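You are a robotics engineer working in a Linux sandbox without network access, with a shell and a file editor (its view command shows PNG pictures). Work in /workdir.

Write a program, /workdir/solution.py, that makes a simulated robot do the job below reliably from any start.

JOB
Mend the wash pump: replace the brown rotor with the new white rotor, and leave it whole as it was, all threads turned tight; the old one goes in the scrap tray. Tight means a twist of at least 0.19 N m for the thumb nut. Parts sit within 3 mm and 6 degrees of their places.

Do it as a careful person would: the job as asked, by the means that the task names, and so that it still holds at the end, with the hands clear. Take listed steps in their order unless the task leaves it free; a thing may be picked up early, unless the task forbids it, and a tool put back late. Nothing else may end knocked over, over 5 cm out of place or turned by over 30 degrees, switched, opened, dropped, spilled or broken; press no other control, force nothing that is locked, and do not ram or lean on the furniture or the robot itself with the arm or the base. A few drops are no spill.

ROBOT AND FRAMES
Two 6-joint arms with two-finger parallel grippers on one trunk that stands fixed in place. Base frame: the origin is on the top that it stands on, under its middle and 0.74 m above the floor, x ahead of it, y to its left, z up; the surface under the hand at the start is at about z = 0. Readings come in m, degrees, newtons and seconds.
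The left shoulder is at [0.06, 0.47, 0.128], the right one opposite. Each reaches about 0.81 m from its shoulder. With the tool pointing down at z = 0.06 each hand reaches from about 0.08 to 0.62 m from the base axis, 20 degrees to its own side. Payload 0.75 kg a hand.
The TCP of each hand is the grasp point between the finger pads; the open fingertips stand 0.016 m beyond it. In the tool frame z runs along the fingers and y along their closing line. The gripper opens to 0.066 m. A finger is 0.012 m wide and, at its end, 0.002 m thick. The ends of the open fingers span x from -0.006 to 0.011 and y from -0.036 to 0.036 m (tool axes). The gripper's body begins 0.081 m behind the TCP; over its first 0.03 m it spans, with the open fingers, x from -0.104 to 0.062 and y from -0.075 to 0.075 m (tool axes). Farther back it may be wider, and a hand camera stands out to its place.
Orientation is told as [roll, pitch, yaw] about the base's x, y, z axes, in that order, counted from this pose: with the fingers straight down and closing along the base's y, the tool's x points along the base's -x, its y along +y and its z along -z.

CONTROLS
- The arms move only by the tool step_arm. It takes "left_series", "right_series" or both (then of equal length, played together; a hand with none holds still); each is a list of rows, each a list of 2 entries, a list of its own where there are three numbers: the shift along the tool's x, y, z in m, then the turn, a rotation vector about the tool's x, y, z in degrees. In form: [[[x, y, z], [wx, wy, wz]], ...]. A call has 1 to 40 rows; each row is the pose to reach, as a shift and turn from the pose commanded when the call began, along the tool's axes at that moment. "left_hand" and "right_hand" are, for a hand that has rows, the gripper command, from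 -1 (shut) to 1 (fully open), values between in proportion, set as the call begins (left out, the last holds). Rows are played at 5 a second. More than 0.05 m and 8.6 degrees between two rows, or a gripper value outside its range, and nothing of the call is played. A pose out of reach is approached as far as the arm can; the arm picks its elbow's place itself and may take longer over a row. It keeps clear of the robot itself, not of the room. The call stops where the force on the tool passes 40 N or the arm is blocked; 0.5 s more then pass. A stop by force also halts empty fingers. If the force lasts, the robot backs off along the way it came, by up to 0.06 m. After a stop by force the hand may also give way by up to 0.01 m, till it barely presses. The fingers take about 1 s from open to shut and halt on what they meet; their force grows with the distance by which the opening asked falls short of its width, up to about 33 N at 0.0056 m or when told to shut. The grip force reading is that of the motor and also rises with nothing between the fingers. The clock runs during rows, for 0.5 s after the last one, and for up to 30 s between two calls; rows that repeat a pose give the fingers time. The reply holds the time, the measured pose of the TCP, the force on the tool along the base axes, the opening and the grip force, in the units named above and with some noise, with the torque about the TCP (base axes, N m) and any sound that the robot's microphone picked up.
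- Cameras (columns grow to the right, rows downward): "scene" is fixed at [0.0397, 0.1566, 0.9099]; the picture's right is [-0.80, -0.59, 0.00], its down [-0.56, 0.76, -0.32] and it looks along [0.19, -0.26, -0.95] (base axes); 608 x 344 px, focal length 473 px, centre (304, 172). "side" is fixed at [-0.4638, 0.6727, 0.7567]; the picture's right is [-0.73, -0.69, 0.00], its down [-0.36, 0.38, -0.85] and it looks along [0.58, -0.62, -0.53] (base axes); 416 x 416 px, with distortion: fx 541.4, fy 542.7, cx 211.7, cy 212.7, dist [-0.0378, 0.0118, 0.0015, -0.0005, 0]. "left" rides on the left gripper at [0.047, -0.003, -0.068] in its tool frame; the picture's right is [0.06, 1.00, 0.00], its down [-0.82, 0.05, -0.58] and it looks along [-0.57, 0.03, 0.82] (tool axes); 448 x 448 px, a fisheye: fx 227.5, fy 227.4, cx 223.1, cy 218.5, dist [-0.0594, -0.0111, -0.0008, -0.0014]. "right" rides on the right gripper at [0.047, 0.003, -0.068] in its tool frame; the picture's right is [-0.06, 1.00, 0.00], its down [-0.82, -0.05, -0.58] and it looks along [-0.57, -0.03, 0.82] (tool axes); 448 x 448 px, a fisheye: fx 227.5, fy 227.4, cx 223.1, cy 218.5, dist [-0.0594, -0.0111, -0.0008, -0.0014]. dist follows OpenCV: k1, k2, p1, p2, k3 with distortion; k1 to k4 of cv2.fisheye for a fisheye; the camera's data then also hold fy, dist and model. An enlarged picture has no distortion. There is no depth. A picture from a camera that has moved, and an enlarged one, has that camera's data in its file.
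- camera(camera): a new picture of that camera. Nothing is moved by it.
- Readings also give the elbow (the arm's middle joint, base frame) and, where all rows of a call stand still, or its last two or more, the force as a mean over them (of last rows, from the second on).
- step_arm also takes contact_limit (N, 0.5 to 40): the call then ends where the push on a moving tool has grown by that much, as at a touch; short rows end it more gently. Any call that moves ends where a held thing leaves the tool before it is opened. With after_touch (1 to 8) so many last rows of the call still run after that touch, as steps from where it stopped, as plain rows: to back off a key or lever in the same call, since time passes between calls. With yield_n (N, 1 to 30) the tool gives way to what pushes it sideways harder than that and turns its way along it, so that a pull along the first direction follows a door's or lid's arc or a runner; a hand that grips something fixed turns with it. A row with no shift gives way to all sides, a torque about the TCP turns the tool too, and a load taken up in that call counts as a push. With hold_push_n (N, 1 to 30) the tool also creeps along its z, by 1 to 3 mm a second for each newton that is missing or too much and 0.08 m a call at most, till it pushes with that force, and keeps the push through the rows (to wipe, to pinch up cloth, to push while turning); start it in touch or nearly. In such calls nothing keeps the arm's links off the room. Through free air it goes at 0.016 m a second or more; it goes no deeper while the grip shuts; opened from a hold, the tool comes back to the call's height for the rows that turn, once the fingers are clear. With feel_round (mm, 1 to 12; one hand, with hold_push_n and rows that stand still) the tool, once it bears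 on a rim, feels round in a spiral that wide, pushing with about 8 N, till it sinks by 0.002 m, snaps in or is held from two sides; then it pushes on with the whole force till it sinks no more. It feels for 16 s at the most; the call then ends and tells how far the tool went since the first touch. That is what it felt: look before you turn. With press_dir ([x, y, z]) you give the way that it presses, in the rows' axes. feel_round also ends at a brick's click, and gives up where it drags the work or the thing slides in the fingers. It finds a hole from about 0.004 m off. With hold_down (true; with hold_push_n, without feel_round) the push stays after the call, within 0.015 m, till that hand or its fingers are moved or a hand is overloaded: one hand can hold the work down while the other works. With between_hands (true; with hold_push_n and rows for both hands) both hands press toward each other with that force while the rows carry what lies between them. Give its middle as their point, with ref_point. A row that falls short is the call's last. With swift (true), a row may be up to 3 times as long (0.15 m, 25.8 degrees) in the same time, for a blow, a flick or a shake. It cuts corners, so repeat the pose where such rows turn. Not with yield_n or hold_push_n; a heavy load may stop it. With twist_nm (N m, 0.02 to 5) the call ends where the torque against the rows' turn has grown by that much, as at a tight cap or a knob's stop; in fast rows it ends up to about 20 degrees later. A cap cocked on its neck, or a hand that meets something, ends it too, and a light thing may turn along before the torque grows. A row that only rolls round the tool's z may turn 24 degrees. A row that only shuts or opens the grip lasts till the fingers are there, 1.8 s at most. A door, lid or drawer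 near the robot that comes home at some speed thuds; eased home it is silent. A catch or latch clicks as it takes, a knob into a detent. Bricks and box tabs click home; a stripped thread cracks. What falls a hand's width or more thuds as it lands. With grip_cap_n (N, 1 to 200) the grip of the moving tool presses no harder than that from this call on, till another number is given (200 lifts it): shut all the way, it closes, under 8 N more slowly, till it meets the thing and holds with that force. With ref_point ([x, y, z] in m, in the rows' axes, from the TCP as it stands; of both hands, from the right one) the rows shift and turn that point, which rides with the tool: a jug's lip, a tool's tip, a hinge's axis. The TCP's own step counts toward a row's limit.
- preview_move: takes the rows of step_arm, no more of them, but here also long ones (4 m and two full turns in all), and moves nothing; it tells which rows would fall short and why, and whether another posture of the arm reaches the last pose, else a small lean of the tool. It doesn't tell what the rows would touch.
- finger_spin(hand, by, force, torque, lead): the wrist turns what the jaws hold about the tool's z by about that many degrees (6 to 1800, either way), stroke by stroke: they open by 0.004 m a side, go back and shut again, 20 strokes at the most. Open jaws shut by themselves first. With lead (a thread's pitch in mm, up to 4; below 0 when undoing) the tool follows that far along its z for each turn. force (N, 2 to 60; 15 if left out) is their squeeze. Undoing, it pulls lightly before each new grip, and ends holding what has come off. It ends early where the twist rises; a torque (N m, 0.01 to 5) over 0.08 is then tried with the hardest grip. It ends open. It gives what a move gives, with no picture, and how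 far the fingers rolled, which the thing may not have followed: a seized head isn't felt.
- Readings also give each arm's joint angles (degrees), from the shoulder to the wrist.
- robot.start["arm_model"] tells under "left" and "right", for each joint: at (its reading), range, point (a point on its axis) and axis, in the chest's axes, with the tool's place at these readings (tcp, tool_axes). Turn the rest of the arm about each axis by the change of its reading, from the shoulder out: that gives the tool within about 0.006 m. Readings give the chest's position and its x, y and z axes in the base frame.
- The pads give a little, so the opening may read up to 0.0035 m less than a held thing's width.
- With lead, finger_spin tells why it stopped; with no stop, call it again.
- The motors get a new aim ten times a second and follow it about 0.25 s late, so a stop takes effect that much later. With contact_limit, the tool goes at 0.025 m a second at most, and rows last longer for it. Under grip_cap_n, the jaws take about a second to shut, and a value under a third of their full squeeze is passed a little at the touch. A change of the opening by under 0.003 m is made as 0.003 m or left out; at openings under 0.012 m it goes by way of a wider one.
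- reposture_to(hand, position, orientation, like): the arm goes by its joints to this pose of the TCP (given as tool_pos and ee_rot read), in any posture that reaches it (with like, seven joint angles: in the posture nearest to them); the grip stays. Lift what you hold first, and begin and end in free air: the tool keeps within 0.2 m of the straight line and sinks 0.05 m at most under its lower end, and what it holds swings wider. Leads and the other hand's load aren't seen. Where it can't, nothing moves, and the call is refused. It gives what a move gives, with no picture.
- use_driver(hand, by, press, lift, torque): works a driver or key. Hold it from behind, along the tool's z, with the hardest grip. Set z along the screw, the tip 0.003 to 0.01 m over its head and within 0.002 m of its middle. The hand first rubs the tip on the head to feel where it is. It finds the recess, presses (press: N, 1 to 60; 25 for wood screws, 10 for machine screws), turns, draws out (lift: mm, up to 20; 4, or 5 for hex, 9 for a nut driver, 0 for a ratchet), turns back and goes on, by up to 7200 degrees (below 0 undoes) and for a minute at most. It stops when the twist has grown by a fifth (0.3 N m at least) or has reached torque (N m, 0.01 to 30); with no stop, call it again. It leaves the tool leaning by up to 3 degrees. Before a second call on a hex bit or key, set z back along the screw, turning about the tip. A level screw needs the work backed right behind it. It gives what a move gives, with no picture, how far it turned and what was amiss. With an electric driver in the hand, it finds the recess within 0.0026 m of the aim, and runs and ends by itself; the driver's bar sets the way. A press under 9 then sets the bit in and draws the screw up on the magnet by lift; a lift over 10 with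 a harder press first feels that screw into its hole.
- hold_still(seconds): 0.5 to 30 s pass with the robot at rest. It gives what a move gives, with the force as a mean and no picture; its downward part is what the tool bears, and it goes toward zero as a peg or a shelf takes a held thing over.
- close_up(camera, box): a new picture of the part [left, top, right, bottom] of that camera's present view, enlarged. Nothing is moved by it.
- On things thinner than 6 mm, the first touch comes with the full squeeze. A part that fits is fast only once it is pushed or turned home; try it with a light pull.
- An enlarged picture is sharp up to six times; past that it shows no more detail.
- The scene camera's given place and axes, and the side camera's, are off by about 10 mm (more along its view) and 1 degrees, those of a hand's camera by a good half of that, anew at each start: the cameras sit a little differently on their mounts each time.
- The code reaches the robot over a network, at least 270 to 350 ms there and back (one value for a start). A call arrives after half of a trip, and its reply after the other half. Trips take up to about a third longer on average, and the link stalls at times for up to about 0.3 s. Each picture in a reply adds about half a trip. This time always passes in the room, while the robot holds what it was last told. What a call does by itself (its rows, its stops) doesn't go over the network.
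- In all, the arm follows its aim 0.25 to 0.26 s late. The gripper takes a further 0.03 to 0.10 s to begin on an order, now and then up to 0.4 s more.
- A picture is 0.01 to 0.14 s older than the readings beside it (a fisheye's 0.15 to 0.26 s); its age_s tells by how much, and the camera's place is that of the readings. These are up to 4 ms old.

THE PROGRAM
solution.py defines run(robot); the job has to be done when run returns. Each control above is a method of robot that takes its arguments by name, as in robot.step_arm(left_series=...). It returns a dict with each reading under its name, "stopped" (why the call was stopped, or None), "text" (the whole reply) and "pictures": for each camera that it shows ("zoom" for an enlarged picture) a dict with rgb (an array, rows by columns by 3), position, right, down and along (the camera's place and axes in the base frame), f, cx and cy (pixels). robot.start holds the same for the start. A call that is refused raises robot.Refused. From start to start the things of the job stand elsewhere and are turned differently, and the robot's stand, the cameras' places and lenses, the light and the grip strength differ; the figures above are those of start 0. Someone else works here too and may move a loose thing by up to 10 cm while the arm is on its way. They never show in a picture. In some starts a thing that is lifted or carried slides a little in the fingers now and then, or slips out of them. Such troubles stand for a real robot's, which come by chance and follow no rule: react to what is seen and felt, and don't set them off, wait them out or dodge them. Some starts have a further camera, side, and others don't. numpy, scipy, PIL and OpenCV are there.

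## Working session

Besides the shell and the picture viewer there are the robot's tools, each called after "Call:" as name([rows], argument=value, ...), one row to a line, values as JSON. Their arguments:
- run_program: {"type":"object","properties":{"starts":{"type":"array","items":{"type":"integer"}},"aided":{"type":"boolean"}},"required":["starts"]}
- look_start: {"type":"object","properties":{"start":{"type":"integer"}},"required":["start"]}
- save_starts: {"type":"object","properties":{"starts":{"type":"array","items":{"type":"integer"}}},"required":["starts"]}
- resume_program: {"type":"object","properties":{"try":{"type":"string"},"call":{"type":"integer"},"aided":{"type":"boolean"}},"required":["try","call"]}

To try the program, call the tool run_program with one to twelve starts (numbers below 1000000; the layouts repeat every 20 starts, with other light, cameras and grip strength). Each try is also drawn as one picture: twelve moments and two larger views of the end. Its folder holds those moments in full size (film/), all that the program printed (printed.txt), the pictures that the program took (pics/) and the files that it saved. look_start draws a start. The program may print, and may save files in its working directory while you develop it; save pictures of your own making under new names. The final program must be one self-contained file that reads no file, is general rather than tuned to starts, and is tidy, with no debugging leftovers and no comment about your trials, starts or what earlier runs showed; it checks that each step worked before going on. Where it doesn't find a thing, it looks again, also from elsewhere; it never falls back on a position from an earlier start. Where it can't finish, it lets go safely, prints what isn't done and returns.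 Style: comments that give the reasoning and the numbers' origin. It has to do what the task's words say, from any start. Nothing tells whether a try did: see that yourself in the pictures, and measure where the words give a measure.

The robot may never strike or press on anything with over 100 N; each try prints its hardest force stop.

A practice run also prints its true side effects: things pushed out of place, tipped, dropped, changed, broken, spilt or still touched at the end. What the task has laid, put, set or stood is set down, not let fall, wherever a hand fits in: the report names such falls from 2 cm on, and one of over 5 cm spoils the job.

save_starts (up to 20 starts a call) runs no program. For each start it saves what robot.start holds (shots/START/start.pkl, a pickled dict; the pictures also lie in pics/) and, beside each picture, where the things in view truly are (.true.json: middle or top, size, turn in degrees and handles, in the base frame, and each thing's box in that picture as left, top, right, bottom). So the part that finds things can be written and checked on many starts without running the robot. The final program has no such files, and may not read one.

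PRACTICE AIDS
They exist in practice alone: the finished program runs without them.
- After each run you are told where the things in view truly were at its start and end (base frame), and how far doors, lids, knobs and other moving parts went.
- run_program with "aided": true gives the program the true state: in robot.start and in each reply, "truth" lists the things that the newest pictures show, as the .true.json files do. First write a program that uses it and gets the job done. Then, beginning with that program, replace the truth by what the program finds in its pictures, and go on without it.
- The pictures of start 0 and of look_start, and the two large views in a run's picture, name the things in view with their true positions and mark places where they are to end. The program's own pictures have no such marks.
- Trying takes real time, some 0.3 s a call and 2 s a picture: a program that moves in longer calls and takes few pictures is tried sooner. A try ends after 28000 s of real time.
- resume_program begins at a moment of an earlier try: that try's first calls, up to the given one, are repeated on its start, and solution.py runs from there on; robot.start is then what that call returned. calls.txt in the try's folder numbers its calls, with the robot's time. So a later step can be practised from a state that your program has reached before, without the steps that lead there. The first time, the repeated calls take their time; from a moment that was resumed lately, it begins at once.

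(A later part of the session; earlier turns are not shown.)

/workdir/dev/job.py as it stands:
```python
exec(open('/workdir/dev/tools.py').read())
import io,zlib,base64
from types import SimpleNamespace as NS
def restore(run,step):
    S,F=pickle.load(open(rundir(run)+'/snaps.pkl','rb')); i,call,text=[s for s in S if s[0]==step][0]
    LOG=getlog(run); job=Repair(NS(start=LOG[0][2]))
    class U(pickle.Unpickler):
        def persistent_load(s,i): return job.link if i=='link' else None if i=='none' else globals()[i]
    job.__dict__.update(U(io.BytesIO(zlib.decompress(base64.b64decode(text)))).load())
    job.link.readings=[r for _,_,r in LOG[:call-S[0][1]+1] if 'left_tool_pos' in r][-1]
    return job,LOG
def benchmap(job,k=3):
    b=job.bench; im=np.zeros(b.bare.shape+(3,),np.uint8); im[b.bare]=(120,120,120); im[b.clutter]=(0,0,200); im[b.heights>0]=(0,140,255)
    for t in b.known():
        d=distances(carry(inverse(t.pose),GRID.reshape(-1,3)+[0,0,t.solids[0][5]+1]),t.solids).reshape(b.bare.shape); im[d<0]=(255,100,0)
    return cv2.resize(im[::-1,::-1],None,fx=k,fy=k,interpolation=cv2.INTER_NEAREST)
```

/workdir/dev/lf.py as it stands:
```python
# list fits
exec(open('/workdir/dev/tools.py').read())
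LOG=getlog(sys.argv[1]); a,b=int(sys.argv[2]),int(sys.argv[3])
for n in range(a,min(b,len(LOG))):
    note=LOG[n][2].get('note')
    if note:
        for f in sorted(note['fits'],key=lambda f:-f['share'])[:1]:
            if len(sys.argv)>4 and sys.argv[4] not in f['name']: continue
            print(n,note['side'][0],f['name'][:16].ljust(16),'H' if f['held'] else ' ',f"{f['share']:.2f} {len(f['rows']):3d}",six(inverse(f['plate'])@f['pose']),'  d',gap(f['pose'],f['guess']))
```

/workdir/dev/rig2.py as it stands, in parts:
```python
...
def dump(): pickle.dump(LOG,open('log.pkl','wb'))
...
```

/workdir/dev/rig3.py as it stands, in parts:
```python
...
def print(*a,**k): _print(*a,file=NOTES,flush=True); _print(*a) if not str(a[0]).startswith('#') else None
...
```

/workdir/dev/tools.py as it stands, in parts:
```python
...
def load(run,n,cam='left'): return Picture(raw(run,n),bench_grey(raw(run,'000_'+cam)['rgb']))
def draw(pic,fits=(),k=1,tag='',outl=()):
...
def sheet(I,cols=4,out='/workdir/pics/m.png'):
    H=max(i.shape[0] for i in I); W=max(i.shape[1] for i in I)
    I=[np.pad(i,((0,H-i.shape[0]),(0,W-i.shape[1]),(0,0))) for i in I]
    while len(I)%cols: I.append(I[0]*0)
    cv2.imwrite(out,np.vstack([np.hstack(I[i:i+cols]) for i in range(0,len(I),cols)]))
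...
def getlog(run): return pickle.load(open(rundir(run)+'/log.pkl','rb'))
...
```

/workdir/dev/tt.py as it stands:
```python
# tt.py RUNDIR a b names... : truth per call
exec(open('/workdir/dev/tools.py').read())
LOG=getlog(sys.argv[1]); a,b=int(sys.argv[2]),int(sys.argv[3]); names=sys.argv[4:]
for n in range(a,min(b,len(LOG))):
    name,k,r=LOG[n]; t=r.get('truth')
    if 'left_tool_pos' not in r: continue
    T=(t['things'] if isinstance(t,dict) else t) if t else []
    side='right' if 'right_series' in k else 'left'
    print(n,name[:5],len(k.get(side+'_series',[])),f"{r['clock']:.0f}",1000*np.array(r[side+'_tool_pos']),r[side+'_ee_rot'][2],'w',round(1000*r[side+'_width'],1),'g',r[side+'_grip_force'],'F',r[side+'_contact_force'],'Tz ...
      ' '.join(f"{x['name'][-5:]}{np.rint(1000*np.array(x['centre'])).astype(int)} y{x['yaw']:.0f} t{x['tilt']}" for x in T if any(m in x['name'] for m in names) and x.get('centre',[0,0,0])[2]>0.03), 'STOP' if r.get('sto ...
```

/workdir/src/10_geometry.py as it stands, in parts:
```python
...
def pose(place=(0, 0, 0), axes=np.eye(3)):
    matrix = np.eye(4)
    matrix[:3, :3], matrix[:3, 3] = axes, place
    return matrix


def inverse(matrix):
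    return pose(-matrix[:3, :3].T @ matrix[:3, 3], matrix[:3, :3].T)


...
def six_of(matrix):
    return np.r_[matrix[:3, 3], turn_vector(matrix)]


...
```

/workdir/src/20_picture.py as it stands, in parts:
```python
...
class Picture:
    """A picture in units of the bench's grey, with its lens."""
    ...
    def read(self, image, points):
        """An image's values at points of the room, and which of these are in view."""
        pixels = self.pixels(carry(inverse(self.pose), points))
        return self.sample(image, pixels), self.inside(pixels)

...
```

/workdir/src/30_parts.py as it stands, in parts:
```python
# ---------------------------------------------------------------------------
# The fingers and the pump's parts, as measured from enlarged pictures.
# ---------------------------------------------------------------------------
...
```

```bash
cd /workdir; grep -H "DROP" runs/017_*/notes.txt | sed 's/runs.017_//; s/.notes.txt//' ; for s in 0 11 2 13 3; do echo "== $s"; grep -v -E "stroke|twist |identify" runs/017_start$s/notes.txt | tail -14; done
```

```text
start0:#79 DROP first thumb nut lean -30 h 76.62 moved [-30.41 148.34 -84.96] tilt 0 size [0.025, 0.025, 0.014]
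start0:#144 DROP second thumb nut lean -30 h 107.07 moved [-138.32  116.16 -106.2 ] tilt 111 size [0.025, 0.025, 0.014]
start1:#103 DROP first thumb nut lean 0 h 54.67 moved [ 16.4   17.35 -56.41] tilt 90 size [0.025, 0.025, 0.014]
start1:#168 DROP second thumb nut lean 20 h 111.21 moved [  64.87  -90.69 -115.42] tilt 180 size [0.025, 0.025, 0.014]
start1:#201 DROP housing lean -30 h 60.72 moved [  7.57 -14.04 -69.46] tilt 0 size [0.12, 0.09, 0.056]
start1:#234 DROP diffuser ring lean 35 h 107.59 moved [ 120.42  -34.5  -117.48] tilt 180 size [0.046, 0.046, 0.025]
start11:#78 DROP first thumb nut lean 20 h 70.34 moved [ 58.62 -51.52 -75.99] tilt 0 size [0.025, 0.025, 0.014]
start11:#141 DROP second thumb nut lean 20 h 61.14 moved [ 42.51 -51.37 -60.14] tilt 90 size [0.025, 0.025, 0.014]
start11:#174 DROP housing lean 0 h 88.29 moved [-76.6  -68.93 -82.91] tilt 122 size [0.12, 0.09, 0.056]
start11:#207 DROP diffuser ring lean 35 h 119.74 moved [ 136.   -153.24 -125.47] tilt 0 size [0.046, 0.046, 0.025]
start13:#81 DROP first thumb nut lean 20 h 61.57 moved [ -1.19 -39.83 -68.08] tilt 180 size [0.025, 0.025, 0.014]
start13:#141 DROP second thumb nut lean 20 h 66.73 moved [ 20.87 138.53 -67.57] tilt 90 size [0.025, 0.025, 0.014]
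start13:#175 DROP housing lean -30 h 82.07 moved [-68.32  16.18 -90.66] tilt 0 size [0.12, 0.09, 0.056]
start13:#209 DROP diffuser ring lean -30 h 74.77 moved [-44.24  10.86 -81.28] tilt 0 size [0.046, 0.046, 0.025]
start15:#85 DROP first thumb nut lean -30 h 84.68 moved [-45.75   0.63 -90.41] tilt 180 size [0.025, 0.025, 0.014]
start15:#150 DROP second thumb nut lean 0 h 77.52 moved [ 57.42   1.4  -84.84] tilt 0 size [0.025, 0.025, 0.014]
start15:#183 DROP housing lean 20 h 82.04 moved [  6.57 -17.67 -88.25] tilt 0 size [0.12, 0.09, 0.056]
start15:#218 DROP diffuser ring lean 35 h 69.59 moved [  12.54 -105.72  -78.07] tilt 180 size [0.046, 0.046, 0.025]
start16:#97 DROP first thumb nut lean 0 h 61.82 moved [ 14.85  20.84 -67.83] tilt 0 size [0.025, 0.025, 0.014]
start16:#166 DROP second thumb nut lean 20 h 89.48 moved [-13.78 -35.38 -97.76] tilt 0 size [0.025, 0.025, 0.014]
start16:#201 DROP housing lean 20 h 68.43 moved [ 25.     3.57 -79.53] tilt 0 size [0.12, 0.09, 0.056]
start16:#235 DROP diffuser ring lean 0 h 107.14 moved [   9.81   10.03 -112.13] tilt 0 size [0.046, 0.046, 0.025]
start17:#100 DROP first thumb nut lean 20 h 67.33 moved [-22.83 -24.9  -73.53] tilt 180 size [0.025, 0.025, 0.014]
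start17:#166 DROP second thumb nut lean 35 h 65.49 moved [-21.62  33.74 -68.  ] tilt 90 size [0.025, 0.025, 0.014]
start17:#199 DROP housing lean 0 h 89.12 moved [-45.17  69.29 -92.31] tilt 0 size [0.12, 0.09, 0.056]
start17:#233 DROP diffuser ring lean 0 h 83.52 moved [  3.37 -56.74 -89.95] tilt 180 size [0.046, 0.046, 0.025]
start2:#85 DROP first thumb nut lean 0 h 93.24 moved [ 73.44  76.07 -95.88] tilt 180 size [0.025, 0.025, 0.014]
start2:#155 DROP second thumb nut lean 0 h 54.55 moved [-11.44   2.92 -57.59] tilt 0 size [0.025, 0.025, 0.014]
start2:#189 DROP housing lean -30 h 80.4 moved [-35.29  25.15 -92.14] tilt 0 size [0.12, 0.09, 0.056]
start4:#77 DROP first thumb nut lean 20 h 80.27 moved [ 50.74 -33.64 -87.83] tilt 0 size [0.025, 0.025, 0.014]
start4:#142 DROP second thumb nut lean 0 h 52.87 moved [ -7.38  11.37 -57.67] tilt 0 size [0.025, 0.025, 0.014]
start4:#178 DROP housing lean 0 h 94.68 moved [-82.36   4.57 -82.68] tilt 90 size [0.12, 0.09, 0.056]
start4:#212 DROP diffuser ring lean 0 h 119.61 moved [  15.53   90.27 -118.27] tilt 0 size [0.046, 0.046, 0.025]
start4:#270 DROP brown rotor lean 20 h 117.67 moved [  11.17   32.11 -122.03] tilt 76 size [0.034, 0.034, 0.046]
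start4:#292 DROP white rotor lean 35 h 84.72 moved [  0.73  28.43 -99.37] tilt 76 size [0.034, 0.034, 0.046]
start6:#104 DROP first thumb nut lean -30 h 95.78 moved [ -11.95   50.38 -102.78] tilt 180 size [0.025, 0.025, 0.014]
start6:#171 DROP second thumb nut lean 35 h 86.19 moved [126.57  75.46 -91.66] tilt 90 size [0.025, 0.025, 0.014]
start6:#207 DROP housing lean 35 h 50.97 moved [ 47.35 -13.26 -62.15] tilt 0 size [0.12, 0.09, 0.056]
start6:#240 DROP diffuser ring lean 0 h 105.03 moved [-10.27  19.81 -97.47] tilt 90 size [0.046, 0.046, 0.025]
start8:#82 DROP first thumb nut lean 0 h 99.31 moved [   1.12   -7.48 -105.03] tilt 0 size [0.025, 0.025, 0.014]
start8:#148 DROP second thumb nut lean 0 h 77.97 moved [-30.76  11.48 -84.83] tilt 180 size [0.025, 0.025, 0.014]
start8:#184 DROP housing lean 0 h 67.87 moved [-53.04 -40.   -58.94] tilt 90 size [0.12, 0.09, 0.056]
start8:#217 DROP diffuser ring lean 0 h 90.88 moved [  3.73  -9.64 -94.82] tilt 0 size [0.046, 0.046, 0.025]
start8:#271 DROP brown rotor lean 0 h 84.97 moved [  19.13   -2.17 -103.51] tilt 76 size [0.034, 0.034, 0.046]
start8:#306 DROP white rotor lean 0 h 54.96 moved [ 25.39  15.62 -71.35] tilt 76 size [0.034, 0.034, 0.046]
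== 0
#68 t=177 lift left first thumb nut
#75 SOUND heard: thud
#79 DROP first thumb nut lean -30 h 76.62 moved [-30.41 148.34 -84.96] tilt 0 size [0.025, 0.025, 0.014]
#91 t=226 STEP 4 second thumb nut
#133 t=363 lift left second thumb nut
#140 SOUND heard: thud
#144 DROP second thumb nut lean -30 h 107.07 moved [-138.32  116.16 -106.2 ] tilt 111 size [0.025, 0.025, 0.014]
#156 t=407 STEP 5 housing
the left arm has no clear way; trying again
#164 t=429 back_off left
the left arm has no clear way; trying again
#166 t=438 back_off left
Stopped, since the left arm has no clear way. Not done: housing, diffuser ring, brown rotor, white rotor.
real 593 cpu 33
== 11
#197 t=495 lift left diffuser ring
#203 SOUND heard: thud
#207 DROP diffuser ring lean 35 h 119.74 moved [ 136.   -153.24 -125.47] tilt 0 size [0.046, 0.046, 0.025]
#217 t=534 STEP 7 brown rotor
#219 t=542 calibrate right
#250 t=608 lift right brown rotor
the right arm has no clear way; trying again
#253 t=613 back_off right
there is no room to take the brown rotor; trying again
#258 t=622 back_off right
there is no room to take the brown rotor; trying again
#262 t=628 back_off right
Stopped, since there is no room to take the brown rotor. Not done: brown rotor, white rotor.
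real 827 cpu 41
== 2
#199 t=540 STEP 6 diffuser ring
#212 t=572 lift left diffuser ring
the left arm has no clear way; trying again
#215 t=577 back_off left
#221 SOUND heard: thud
the diffuser ring is no longer where it was; trying again
#226 t=599 back_off left
#237 t=628 calibrate right
the diffuser ring is nowhere to be seen; trying again
#266 t=694 back_off right
the diffuser ring is nowhere to be seen; trying again
#286 t=752 back_off right
Stopped, since the diffuser ring is nowhere to be seen. Not done: diffuser ring, brown rotor, white rotor.
real 923 cpu 58
== 13
#219 t=535 STEP 7 brown rotor
#221 t=543 calibrate right
#252 t=605 lift right brown rotor
a place is out of the right arm's reach; trying again
#255 t=610 back_off right
#261 SOUND heard: thud, thud
the brown rotor is no longer where it was; trying again
#266 t=630 back_off right
the brown rotor is nowhere to be seen; trying again
#307 t=734 back_off right
the brown rotor is nowhere to be seen; trying again
#349 t=835 back_off right
Stopped, since the brown rotor is nowhere to be seen. Not done: brown rotor, white rotor.
real 1026 cpu 65
== 3
#4 t=7 calibrate left
#24 t=50 STEP 2 room
#27 t=56 STEP 3 first thumb nut
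#74 t=209 lift left first thumb nut
#75 STOP step_arm stopped in row 5 (left hand): the held thing left the tool; the commanded pose is now the measured one
the left arm was stopped: stopped in row 5 (left hand): the held thing left the tool; the commanded pose is now the measured one; trying again
#75 t=211 back_off left
#110 t=287 calibrate right
the first thumb nut is nowhere to be seen; trying again
#148 t=371 back_off left
the first thumb nut is nowhere to be seen; trying again
#208 t=513 back_off left
Stopped, since the first thumb nut is nowhere to be seen. Not done: first thumb nut, second thumb nut, housing, diffuser ring, brown rotor, white rotor.
real 738 cpu 58
```

```bash
cd /workdir && cat > dev/drops.py <<'E'
exec(open('/workdir/dev/job.py').read())
def all_drops():
    if os.path.exists('/workdir/dev/drops_all.pkl'): return pickle.load(open('/workdir/dev/drops_all.pkl','rb'))
    D=[]
    for d in sorted(glob.glob('/workdir/runs/017_*')):
        if not os.path.exists(d+'/drops.pkl'): continue
        LOG=getlog(d)
        for x in pickle.load(open(d+'/drops.pkl','rb')):
            x['run']=d[-7:].strip('_s').replace('tart',''); x['data']={}
            for n in [x['wide']]+[m+k for m in x['pics'] for k in (0,1)]:
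                r=LOG[n][2]; x['data'][n]=(list(r['pictures'].values())[0],{k:v for k,v in r['note'].items() if k!='fits'})
            last=[t for n in x['data'] for t in LOG[n][2]['truth'] if t['name']==x['truth']['name'] and np.linalg.norm(np.array(t['centre'])-x['truth']['centre'])<0.03]
            x['last']=last[-1]; x['true_motor']=[t for t in LOG[0][2]['truth'] if 'motor' in t['name']][0]
            D.append(x)
    pickle.dump(D,open('/workdir/dev/drops_all.pkl','wb')); return D
def dpic(x,n):
    d,note=x['data'][n]; p=Picture(d,note['grey']); p.pose=note['camera']; p.note=note; return p
E
python - <<'E'
exec(open('/workdir/dev/drops.py').read())
D=all_drops(); print(len(D))
for i,x in enumerate(D): print(i,x['run'],x['name'],x['truth']['tilt'],x['last']['tilt'],len(x['pics']),x['truth']['centre'],x['last']['centre'])
I=[]
for i,x in enumerate(D):
    if 'nut' in x['name'] and len(I)<36:
        for m in x['pics']: p=dpic(x,m+1); I.append(draw(p,k=220/p.size[0],tag=f"{i} t{x['last']['tilt']}"))
sheet(I,9)
E
```

```text
44
0 0 first thumb nut 0 0 3 [0.152, 0.391, 0.007] [0.152, 0.391, 0.007]
1 0 second thumb nut 111 112 3 [0.042, 0.356, 0.014] [0.041, 0.356, 0.014]
2 1 first thumb nut 90 90 3 [0.216, 0.254, 0.013] [0.216, 0.254, 0.013]
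3 1 second thumb nut 180 180 3 [0.17, 0.145, 0.007] [0.17, 0.145, 0.007]
4 1 housing 0 0 3 [0.108, 0.235, 0.028] [0.108, 0.235, 0.028]
5 1 diffuser ring 180 180 3 [0.456, 0.2, 0.013] [0.456, 0.2, 0.013]
6 11 first thumb nut 0 0 3 [0.312, 0.296, 0.007] [0.312, 0.296, 0.007]
7 11 second thumb nut 90 90 3 [0.265, 0.296, 0.013] [0.265, 0.296, 0.013]
8 11 housing 122 122 3 [0.172, 0.343, 0.039] [0.172, 0.343, 0.039]
9 11 diffuser ring 0 0 3 [0.455, 0.269, 0.013] [0.455, 0.269, 0.013]
10 13 first thumb nut 180 180 3 [0.249, 0.225, 0.007] [0.249, 0.225, 0.007]
11 13 second thumb nut 90 90 3 [0.274, 0.47, 0.013] [0.274, 0.47, 0.013]
12 13 housing 0 0 3 [0.168, 0.352, 0.028] [0.168, 0.352, 0.028]
13 13 diffuser ring 0 0 3 [0.261, 0.327, 0.013] [0.261, 0.327, 0.013]
14 15 first thumb nut 180 180 3 [0.199, 0.292, 0.007] [0.199, 0.292, 0.007]
15 15 second thumb nut 0 0 3 [0.369, 0.285, 0.007] [0.369, 0.285, 0.007]
16 15 housing 0 0 3 [0.295, 0.343, 0.028] [0.295, 0.343, 0.028]
17 15 diffuser ring 180 180 3 [0.122, 0.112, 0.013] [0.122, 0.112, 0.013]
18 16 first thumb nut 0 0 3 [0.182, 0.224, 0.007] [0.182, 0.224, 0.007]
19 16 second thumb nut 0 0 3 [0.057, 0.169, 0.007] [0.057, 0.169, 0.007]
20 16 housing 0 0 3 [0.307, 0.167, 0.028] [0.307, 0.167, 0.028]
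21 16 diffuser ring 0 0 3 [0.273, 0.311, 0.013] [0.273, 0.311, 0.013]
22 17 first thumb nut 180 180 3 [0.229, 0.224, 0.007] [0.229, 0.224, 0.007]
23 17 second thumb nut 90 90 3 [0.313, 0.297, 0.013] [0.313, 0.297, 0.013]
24 17 housing 0 0 3 [0.076, 0.291, 0.028] [0.076, 0.291, 0.028]
25 17 diffuser ring 180 180 3 [0.333, 0.356, 0.013] [0.333, 0.356, 0.013]
26 2 first thumb nut 180 180 3 [0.274, 0.344, 0.007] [0.274, 0.344, 0.007]
27 2 second thumb nut 0 0 3 [0.173, 0.272, 0.007] [0.173, 0.272, 0.007]
28 2 housing 0 0 3 [0.332, 0.334, 0.028] [0.332, 0.334, 0.028]
29 4 first thumb nut 0 0 3 [0.301, 0.236, 0.007] [0.301, 0.236, 0.007]
30 4 second thumb nut 0 0 3 [0.194, 0.295, 0.007] [0.194, 0.295, 0.007]
31 4 housing 90 90 3 [0.214, 0.354, 0.044] [0.214, 0.354, 0.044]
32 4 diffuser ring 0 0 3 [0.373, 0.423, 0.013] [0.373, 0.423, 0.013]
33 4 white rotor 76 76 3 [0.087, 0.268, 0.014] [0.087, 0.268, 0.014]
34 6 first thumb nut 180 180 3 [0.182, 0.259, 0.007] [0.182, 0.259, 0.007]
35 6 second thumb nut 90 90 3 [0.394, 0.244, 0.012] [0.394, 0.244, 0.012]
36 6 housing 0 0 3 [0.321, 0.146, 0.028] [0.321, 0.146, 0.028]
37 6 diffuser ring 90 90 3 [0.079, 0.209, 0.023] [0.079, 0.209, 0.023]
38 8 first thumb nut 0 0 3 [0.234, 0.326, 0.007] [0.234, 0.326, 0.007]
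39 8 second thumb nut 180 180 3 [0.268, 0.423, 0.007] [0.268, 0.423, 0.007]
40 8 housing 90 90 3 [0.292, 0.293, 0.044] [0.292, 0.293, 0.044]
41 8 diffuser ring 0 0 3 [0.125, 0.293, 0.013] [0.125, 0.293, 0.013]
42 8 brown rotor 76 76 3 [0.419, -0.024, 0.014] [0.419, -0.024, 0.014]
43 8 white rotor 76 76 3 [0.403, 0.458, 0.014] [0.403, 0.458, 0.014]
```

View /workdir/pics/m.png

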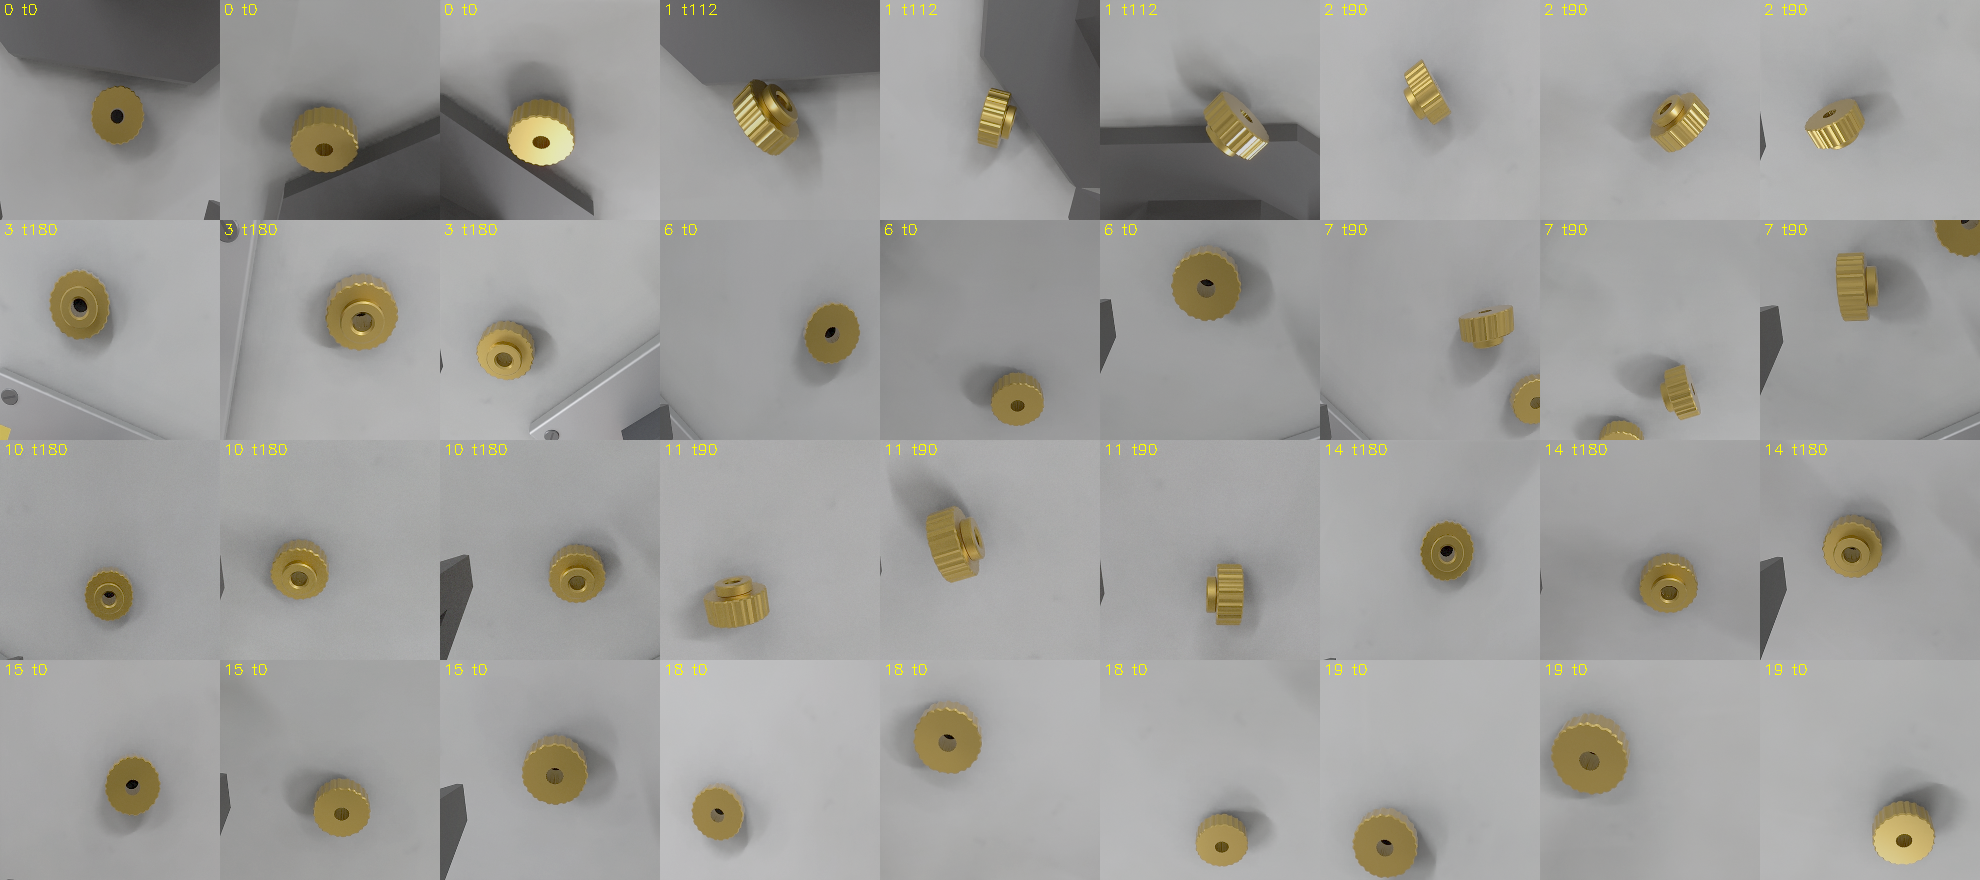

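```bash
cd /workdir && python - <<'E'
exec(open('/workdir/dev/drops.py').read())
D=all_drops()
I=[]
for i in (5,17,25,37,9,8,31,40,33,42,43,12):
    x=D[i]
    for m in x['pics']: p=dpic(x,m+1); I.append(draw(p,k=220/p.size[0],tag=f"{i} t{x['last']['tilt']}"))
sheet(I,9)
E
```

```text
(no output)
```

View /workdir/pics/m.png

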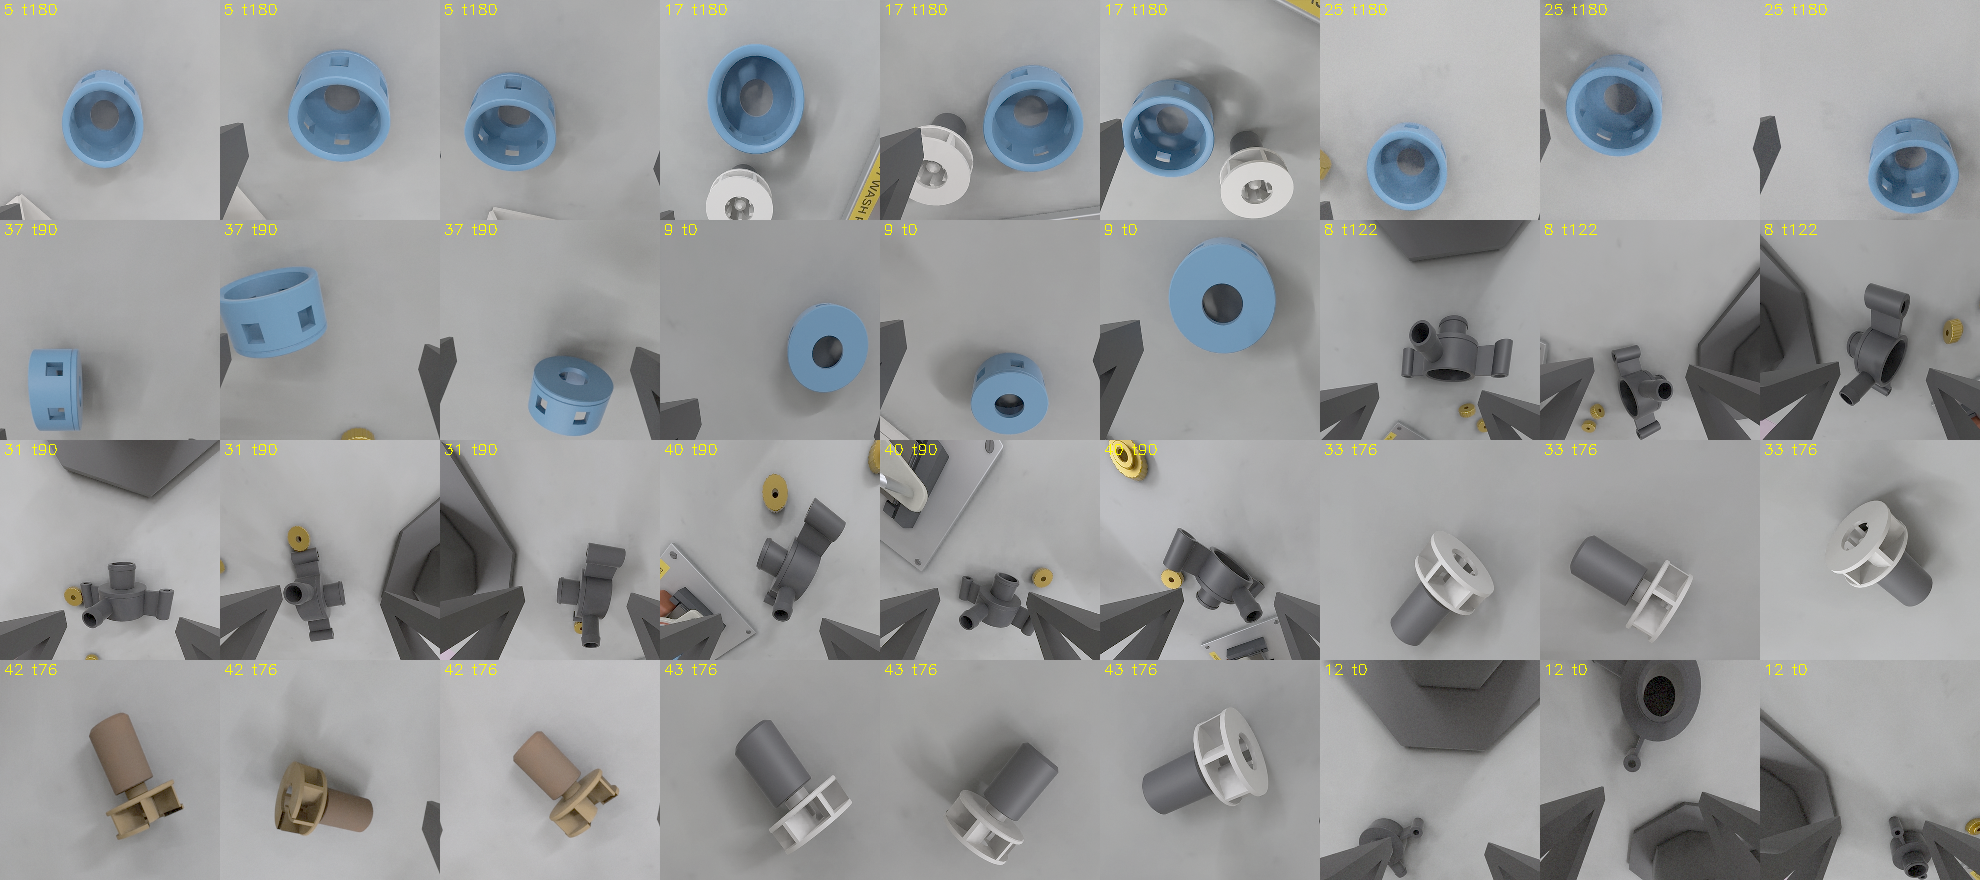

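```bash
cd /workdir && python - <<'E'
exec(open('/workdir/dev/job.py').read())
for d in sorted(glob.glob('/workdir/runs/01[4-7]_*')):
    LOG=getlog(d)
    for n,(name,k,r) in enumerate(LOG):
        if 'note' in r:
            for f in r['note']['fits']:
                if f['held']:
                    g=six_of(inverse(f['guess'])@f['pose'])
                    if np.abs(g[:3]).max()>2.5 or np.abs(g[3:5]).max()>4 or f['share']<0.6: print(d[-11:],n,f['name'],round(f['share'],2),g)
job,LOG=restore('/workdir/runs/017_start0',5)
print([ (t.name,None if t.pose is None else t.pose[:3,3]) for t in job.bench.things]); print(job.left.tool, job.left.shoulder)
E
python dev/tt.py /workdir/runs/017_start0 154 168 housing | cut -c1-200; python dev/lf.py /workdir/runs/017_start0 154 168
```

```text
/014_start9 176 second thumb nut 0.58 [ 0.16  0.32 -0.92  0.06  0.27 -0.  ]
016_start14 240 brown rotor 0.54 [ 0.21  2.21  0.5   1.15 -0.35  0.  ]
/017_start1 276 brown rotor 0.0 [-0. -0.  0. -0.  0.  0.]
/017_start1 280 brown rotor 0.05 [-3.22  4.01  1.71 -0.17 -0.13  0.  ]
017_start11 253 brown rotor 0.6 [ 0.3   1.53 -0.02  0.53 -1.38  0.  ]
017_start11 258 brown rotor 0.58 [-0.08 -0.02 -0.58  0.04  0.15 -2.02]
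017_start11 262 brown rotor 0.59 [-0.85 -1.04  1.53  1.04 -0.05  0.  ]
017_start13 266 brown rotor 0.04 [ 0.6  -2.29 -1.2   0.06  0.01 -0.  ]
017_start13 270 brown rotor 0.07 [-1.28 -0.37  7.79 -0.17  0.25  0.01]
017_start13 281 brown rotor 0.13 [ 0.04  2.05  1.98 -0.16  0.29  0.01]
017_start13 312 brown rotor 0.09 [-1.31 -1.18 -0.78 -0.36 -0.06  0.02]
017_start13 316 brown rotor 0.1 [ 1.23 -0.46  0.14 -0.05 -0.1  -0.  ]
017_start13 344 brown rotor 0.13 [-8.38  3.74  2.2   0.01 -0.14  0.  ]
017_start13 352 brown rotor 0.13 [ 0.32  0.88 -6.81 -0.78  0.04 -0.  ]
017_start13 363 brown rotor 0.16 [-8.52  2.11  5.37  0.02 -0.22 -4.  ]
017_start15 278 brown rotor 0.07 [ 3.01 -1.61 -2.01  0.09 -0.3  -0.  ]
017_start15 282 brown rotor 0.06 [ 5.32  3.2  -4.6  -0.19 -0.16  0.01]
017_start15 287 brown rotor 0.12 [ 0.74  4.28 -1.62  0.17 -0.34 -0.01]
017_start15 312 brown rotor 0.17 [ 0.3   0.64 -1.99  0.15  0.77  0.05]
017_start15 326 brown rotor 0.09 [-3.12 -2.3   4.91  0.02  0.09  0.  ]
017_start15 330 brown rotor 0.14 [ 1.13 -1.92 -1.79  0.16 -0.26  4.56]
017_start15 368 brown rotor 0.2 [10.91  1.41  0.06 -0.24  0.02 -0.05]
017_start15 375 brown rotor 0.07 [-4.48 -1.29  0.34 -0.11 -0.29  0.  ]
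017_start16 276 brown rotor 0.08 [ 0.99 -1.34 -6.17  0.29 -0.15  0.  ]
017_start16 280 brown rotor 0.06 [ 0.55  4.04  1.   -0.11  0.14  0.  ]
017_start17 275 brown rotor 0.09 [-0.76  0.18 -0.16  0.25 -0.01  0.  ]
017_start17 279 brown rotor 0.03 [-2.77 -3.61  3.74  0.09 -0.12 -0.  ]
017_start17 285 brown rotor 0.13 [-1.19  0.68 -0.38 -0.04 -0.06 -0.01]
017_start17 311 brown rotor 0.12 [ 2.95 -3.08 -1.23  0.02 -0.    0.01]
017_start17 326 brown rotor 0.1 [ 3.59  3.83 -3.97  0.03 -0.06  0.02]
017_start17 332 brown rotor 0.12 [ 1.19  0.15 -1.5   0.35 -0.32  1.21]
017_start17 341 brown rotor 0.17 [-2.62 -3.27  2.57  0.01 -0.    0.01]
017_start17 375 brown rotor 0.08 [-0.68  4.25 -4.85 -0.24  0.42 -0.02]
017_start17 381 brown rotor 0.12 [ 4.92 -0.97  0.09  0.28 -0.12  0.03]
017_start17 390 brown rotor 0.13 [ 2.43  0.75  0.72 -0.12 -0.04  0.  ]
/017_start2 226 diffuser ring 0.05 [-5.96 -1.4  -4.52  0.01 -0.04 10.5 ]
/017_start2 230 diffuser ring 0.03 [ 2.75 -5.23 -5.1   0.19 -0.07 -5.  ]
/017_start2 269 diffuser ring 0.0 [ 0.   0.  -0.  -0.  -0.  -1.5]
/017_start2 289 diffuser ring 0.0 [ 0. -0. -0. -0.  0. 12.]
/017_start6 283 brown rotor 0.02 [ 0.16 -3.68  4.43  0.1   0.05  0.  ]
/017_start6 287 brown rotor 0.01 [ 1.88 -0.49 -4.81  0.07  0.05  0.  ]
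/017_start6 297 brown rotor 0.13 [ 9.04 -3.36 -0.71  0.08 -0.03 -0.02]
/017_start6 327 brown rotor 0.07 [ 1.9   0.08  6.24 -0.17  0.45 -0.  ]
/017_start6 331 brown rotor 0.11 [-1.41  1.38 -1.3  -0.11 -0.02 -0.04]
/017_start6 344 brown rotor 0.15 [ 9.46  0.65  2.73  0.04  0.21 -2.62]
/017_start6 368 brown rotor 0.06 [ 2.43 -0.91  5.43 -0.07  0.11  0.  ]
/017_start6 372 brown rotor 0.12 [-1.47  1.62 -1.2   0.25 -0.04 -0.01]
/017_start6 387 brown rotor 0.16 [ 9.67  0.71  2.5   0.02  0.08 -1.5 ]
[('plate', array([168.,  34.,   0.])), ('motor', array([168.  ,  34.35,   0.  ])), ('mast', array([-2.2 ,  3.81, -0.3 ])), ('leaflet', array([392., -20.,   0.])), ('first thumb nut', array([152., 391.,   0.])), ('second thumb nut', array([ 42., 356.,   7.])), ('housing', array([168.,  34.,  58.])), ('diffuser ring', array([168.,  34.,  58.])), ('brown rotor', array([168.,  34.,  32.])), ('white rotor', array([288.12, 134.09,  -0.23]))]
[[ -0.13  -0.99   0.09  27.72]
 [ -0.92   0.16   0.37 284.16]
 [ -0.38  -0.03  -0.92  95.83]
 [  0.     0.     0.     1.  ]] [ 57.16 473.83 127.58]
154 step_ 2 407 [ 29.2 281.3  97.5] 85.4 w 66.1 g 0.1 F [0.1, -0.6, 2.0] Tz 0.14 | using[186  31  86] y-90 t0 
157 step_ 20 414 [ 72.9 323.7 172.4] -130.3 w 66.1 g 0.0 F [-0.3, 0.7, -3.9] Tz -0.08 | using[186  31  86] y-90 t0 
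158 step_ 20 419 [116.3 360.8 254.3] 13.3 w 66.1 g 0.1 F [0.1, 0.2, -2.0] Tz -0.05 | using[186  31  86] y-90 t0 
159 step_ 20 423 [-31.3  86.5 209.5] -67.3 w 66.1 g 0.1 F [1.2, 7.3, -3.7] Tz 0.04 | using[186  31  86] y-90 t0 
160 step_ 8 424 [-31.1  87.  209.9] -67.3 w 66.1 g 0.0 F [2.7, 7.5, -3.5] Tz 0.06 | using[186  31  86] y-90 t0 
164 step_ 6 429 [-31.1  87.1 209.7] -67.3 w 40.0 g 0.1 F [1.1, 3.8, -1.2] Tz 0.09 | using[186  31  86] y-90 t0 
165 step_ 6 436 [-31.2  87.  209.7] -67.4 w 51.0 g 0.1 F [1.2, 3.5, -1.0] Tz 0.06 | using[186  31  86] y-90 t0 
166 step_ 6 438 [-31.2  86.8 209.6] -67.4 w 66.1 g 0.1 F [1.6, 2.0, 0.0] Tz 0.06 | using[186  31  86] y-90 t0 
161 l plate              0.95 215 [-0.18 -0.94 -0.21 -0.22  0.44 -0.1 ]   d [-0.18 -0.94 -0.21 -0.22  0.44 -0.1 ]
162 l motor              0.94  18 [ 0.    0.51  0.   -0.    0.   -0.13]   d [ 0.    0.16 -0.   -0.    0.    0.05]
163 l housing            0.85  82 [ 2.65 -0.76 55.7  -0.38 -0.52 -0.19]   d [ 2.65 -0.76 -2.3  -0.38 -0.52 -0.19]
```

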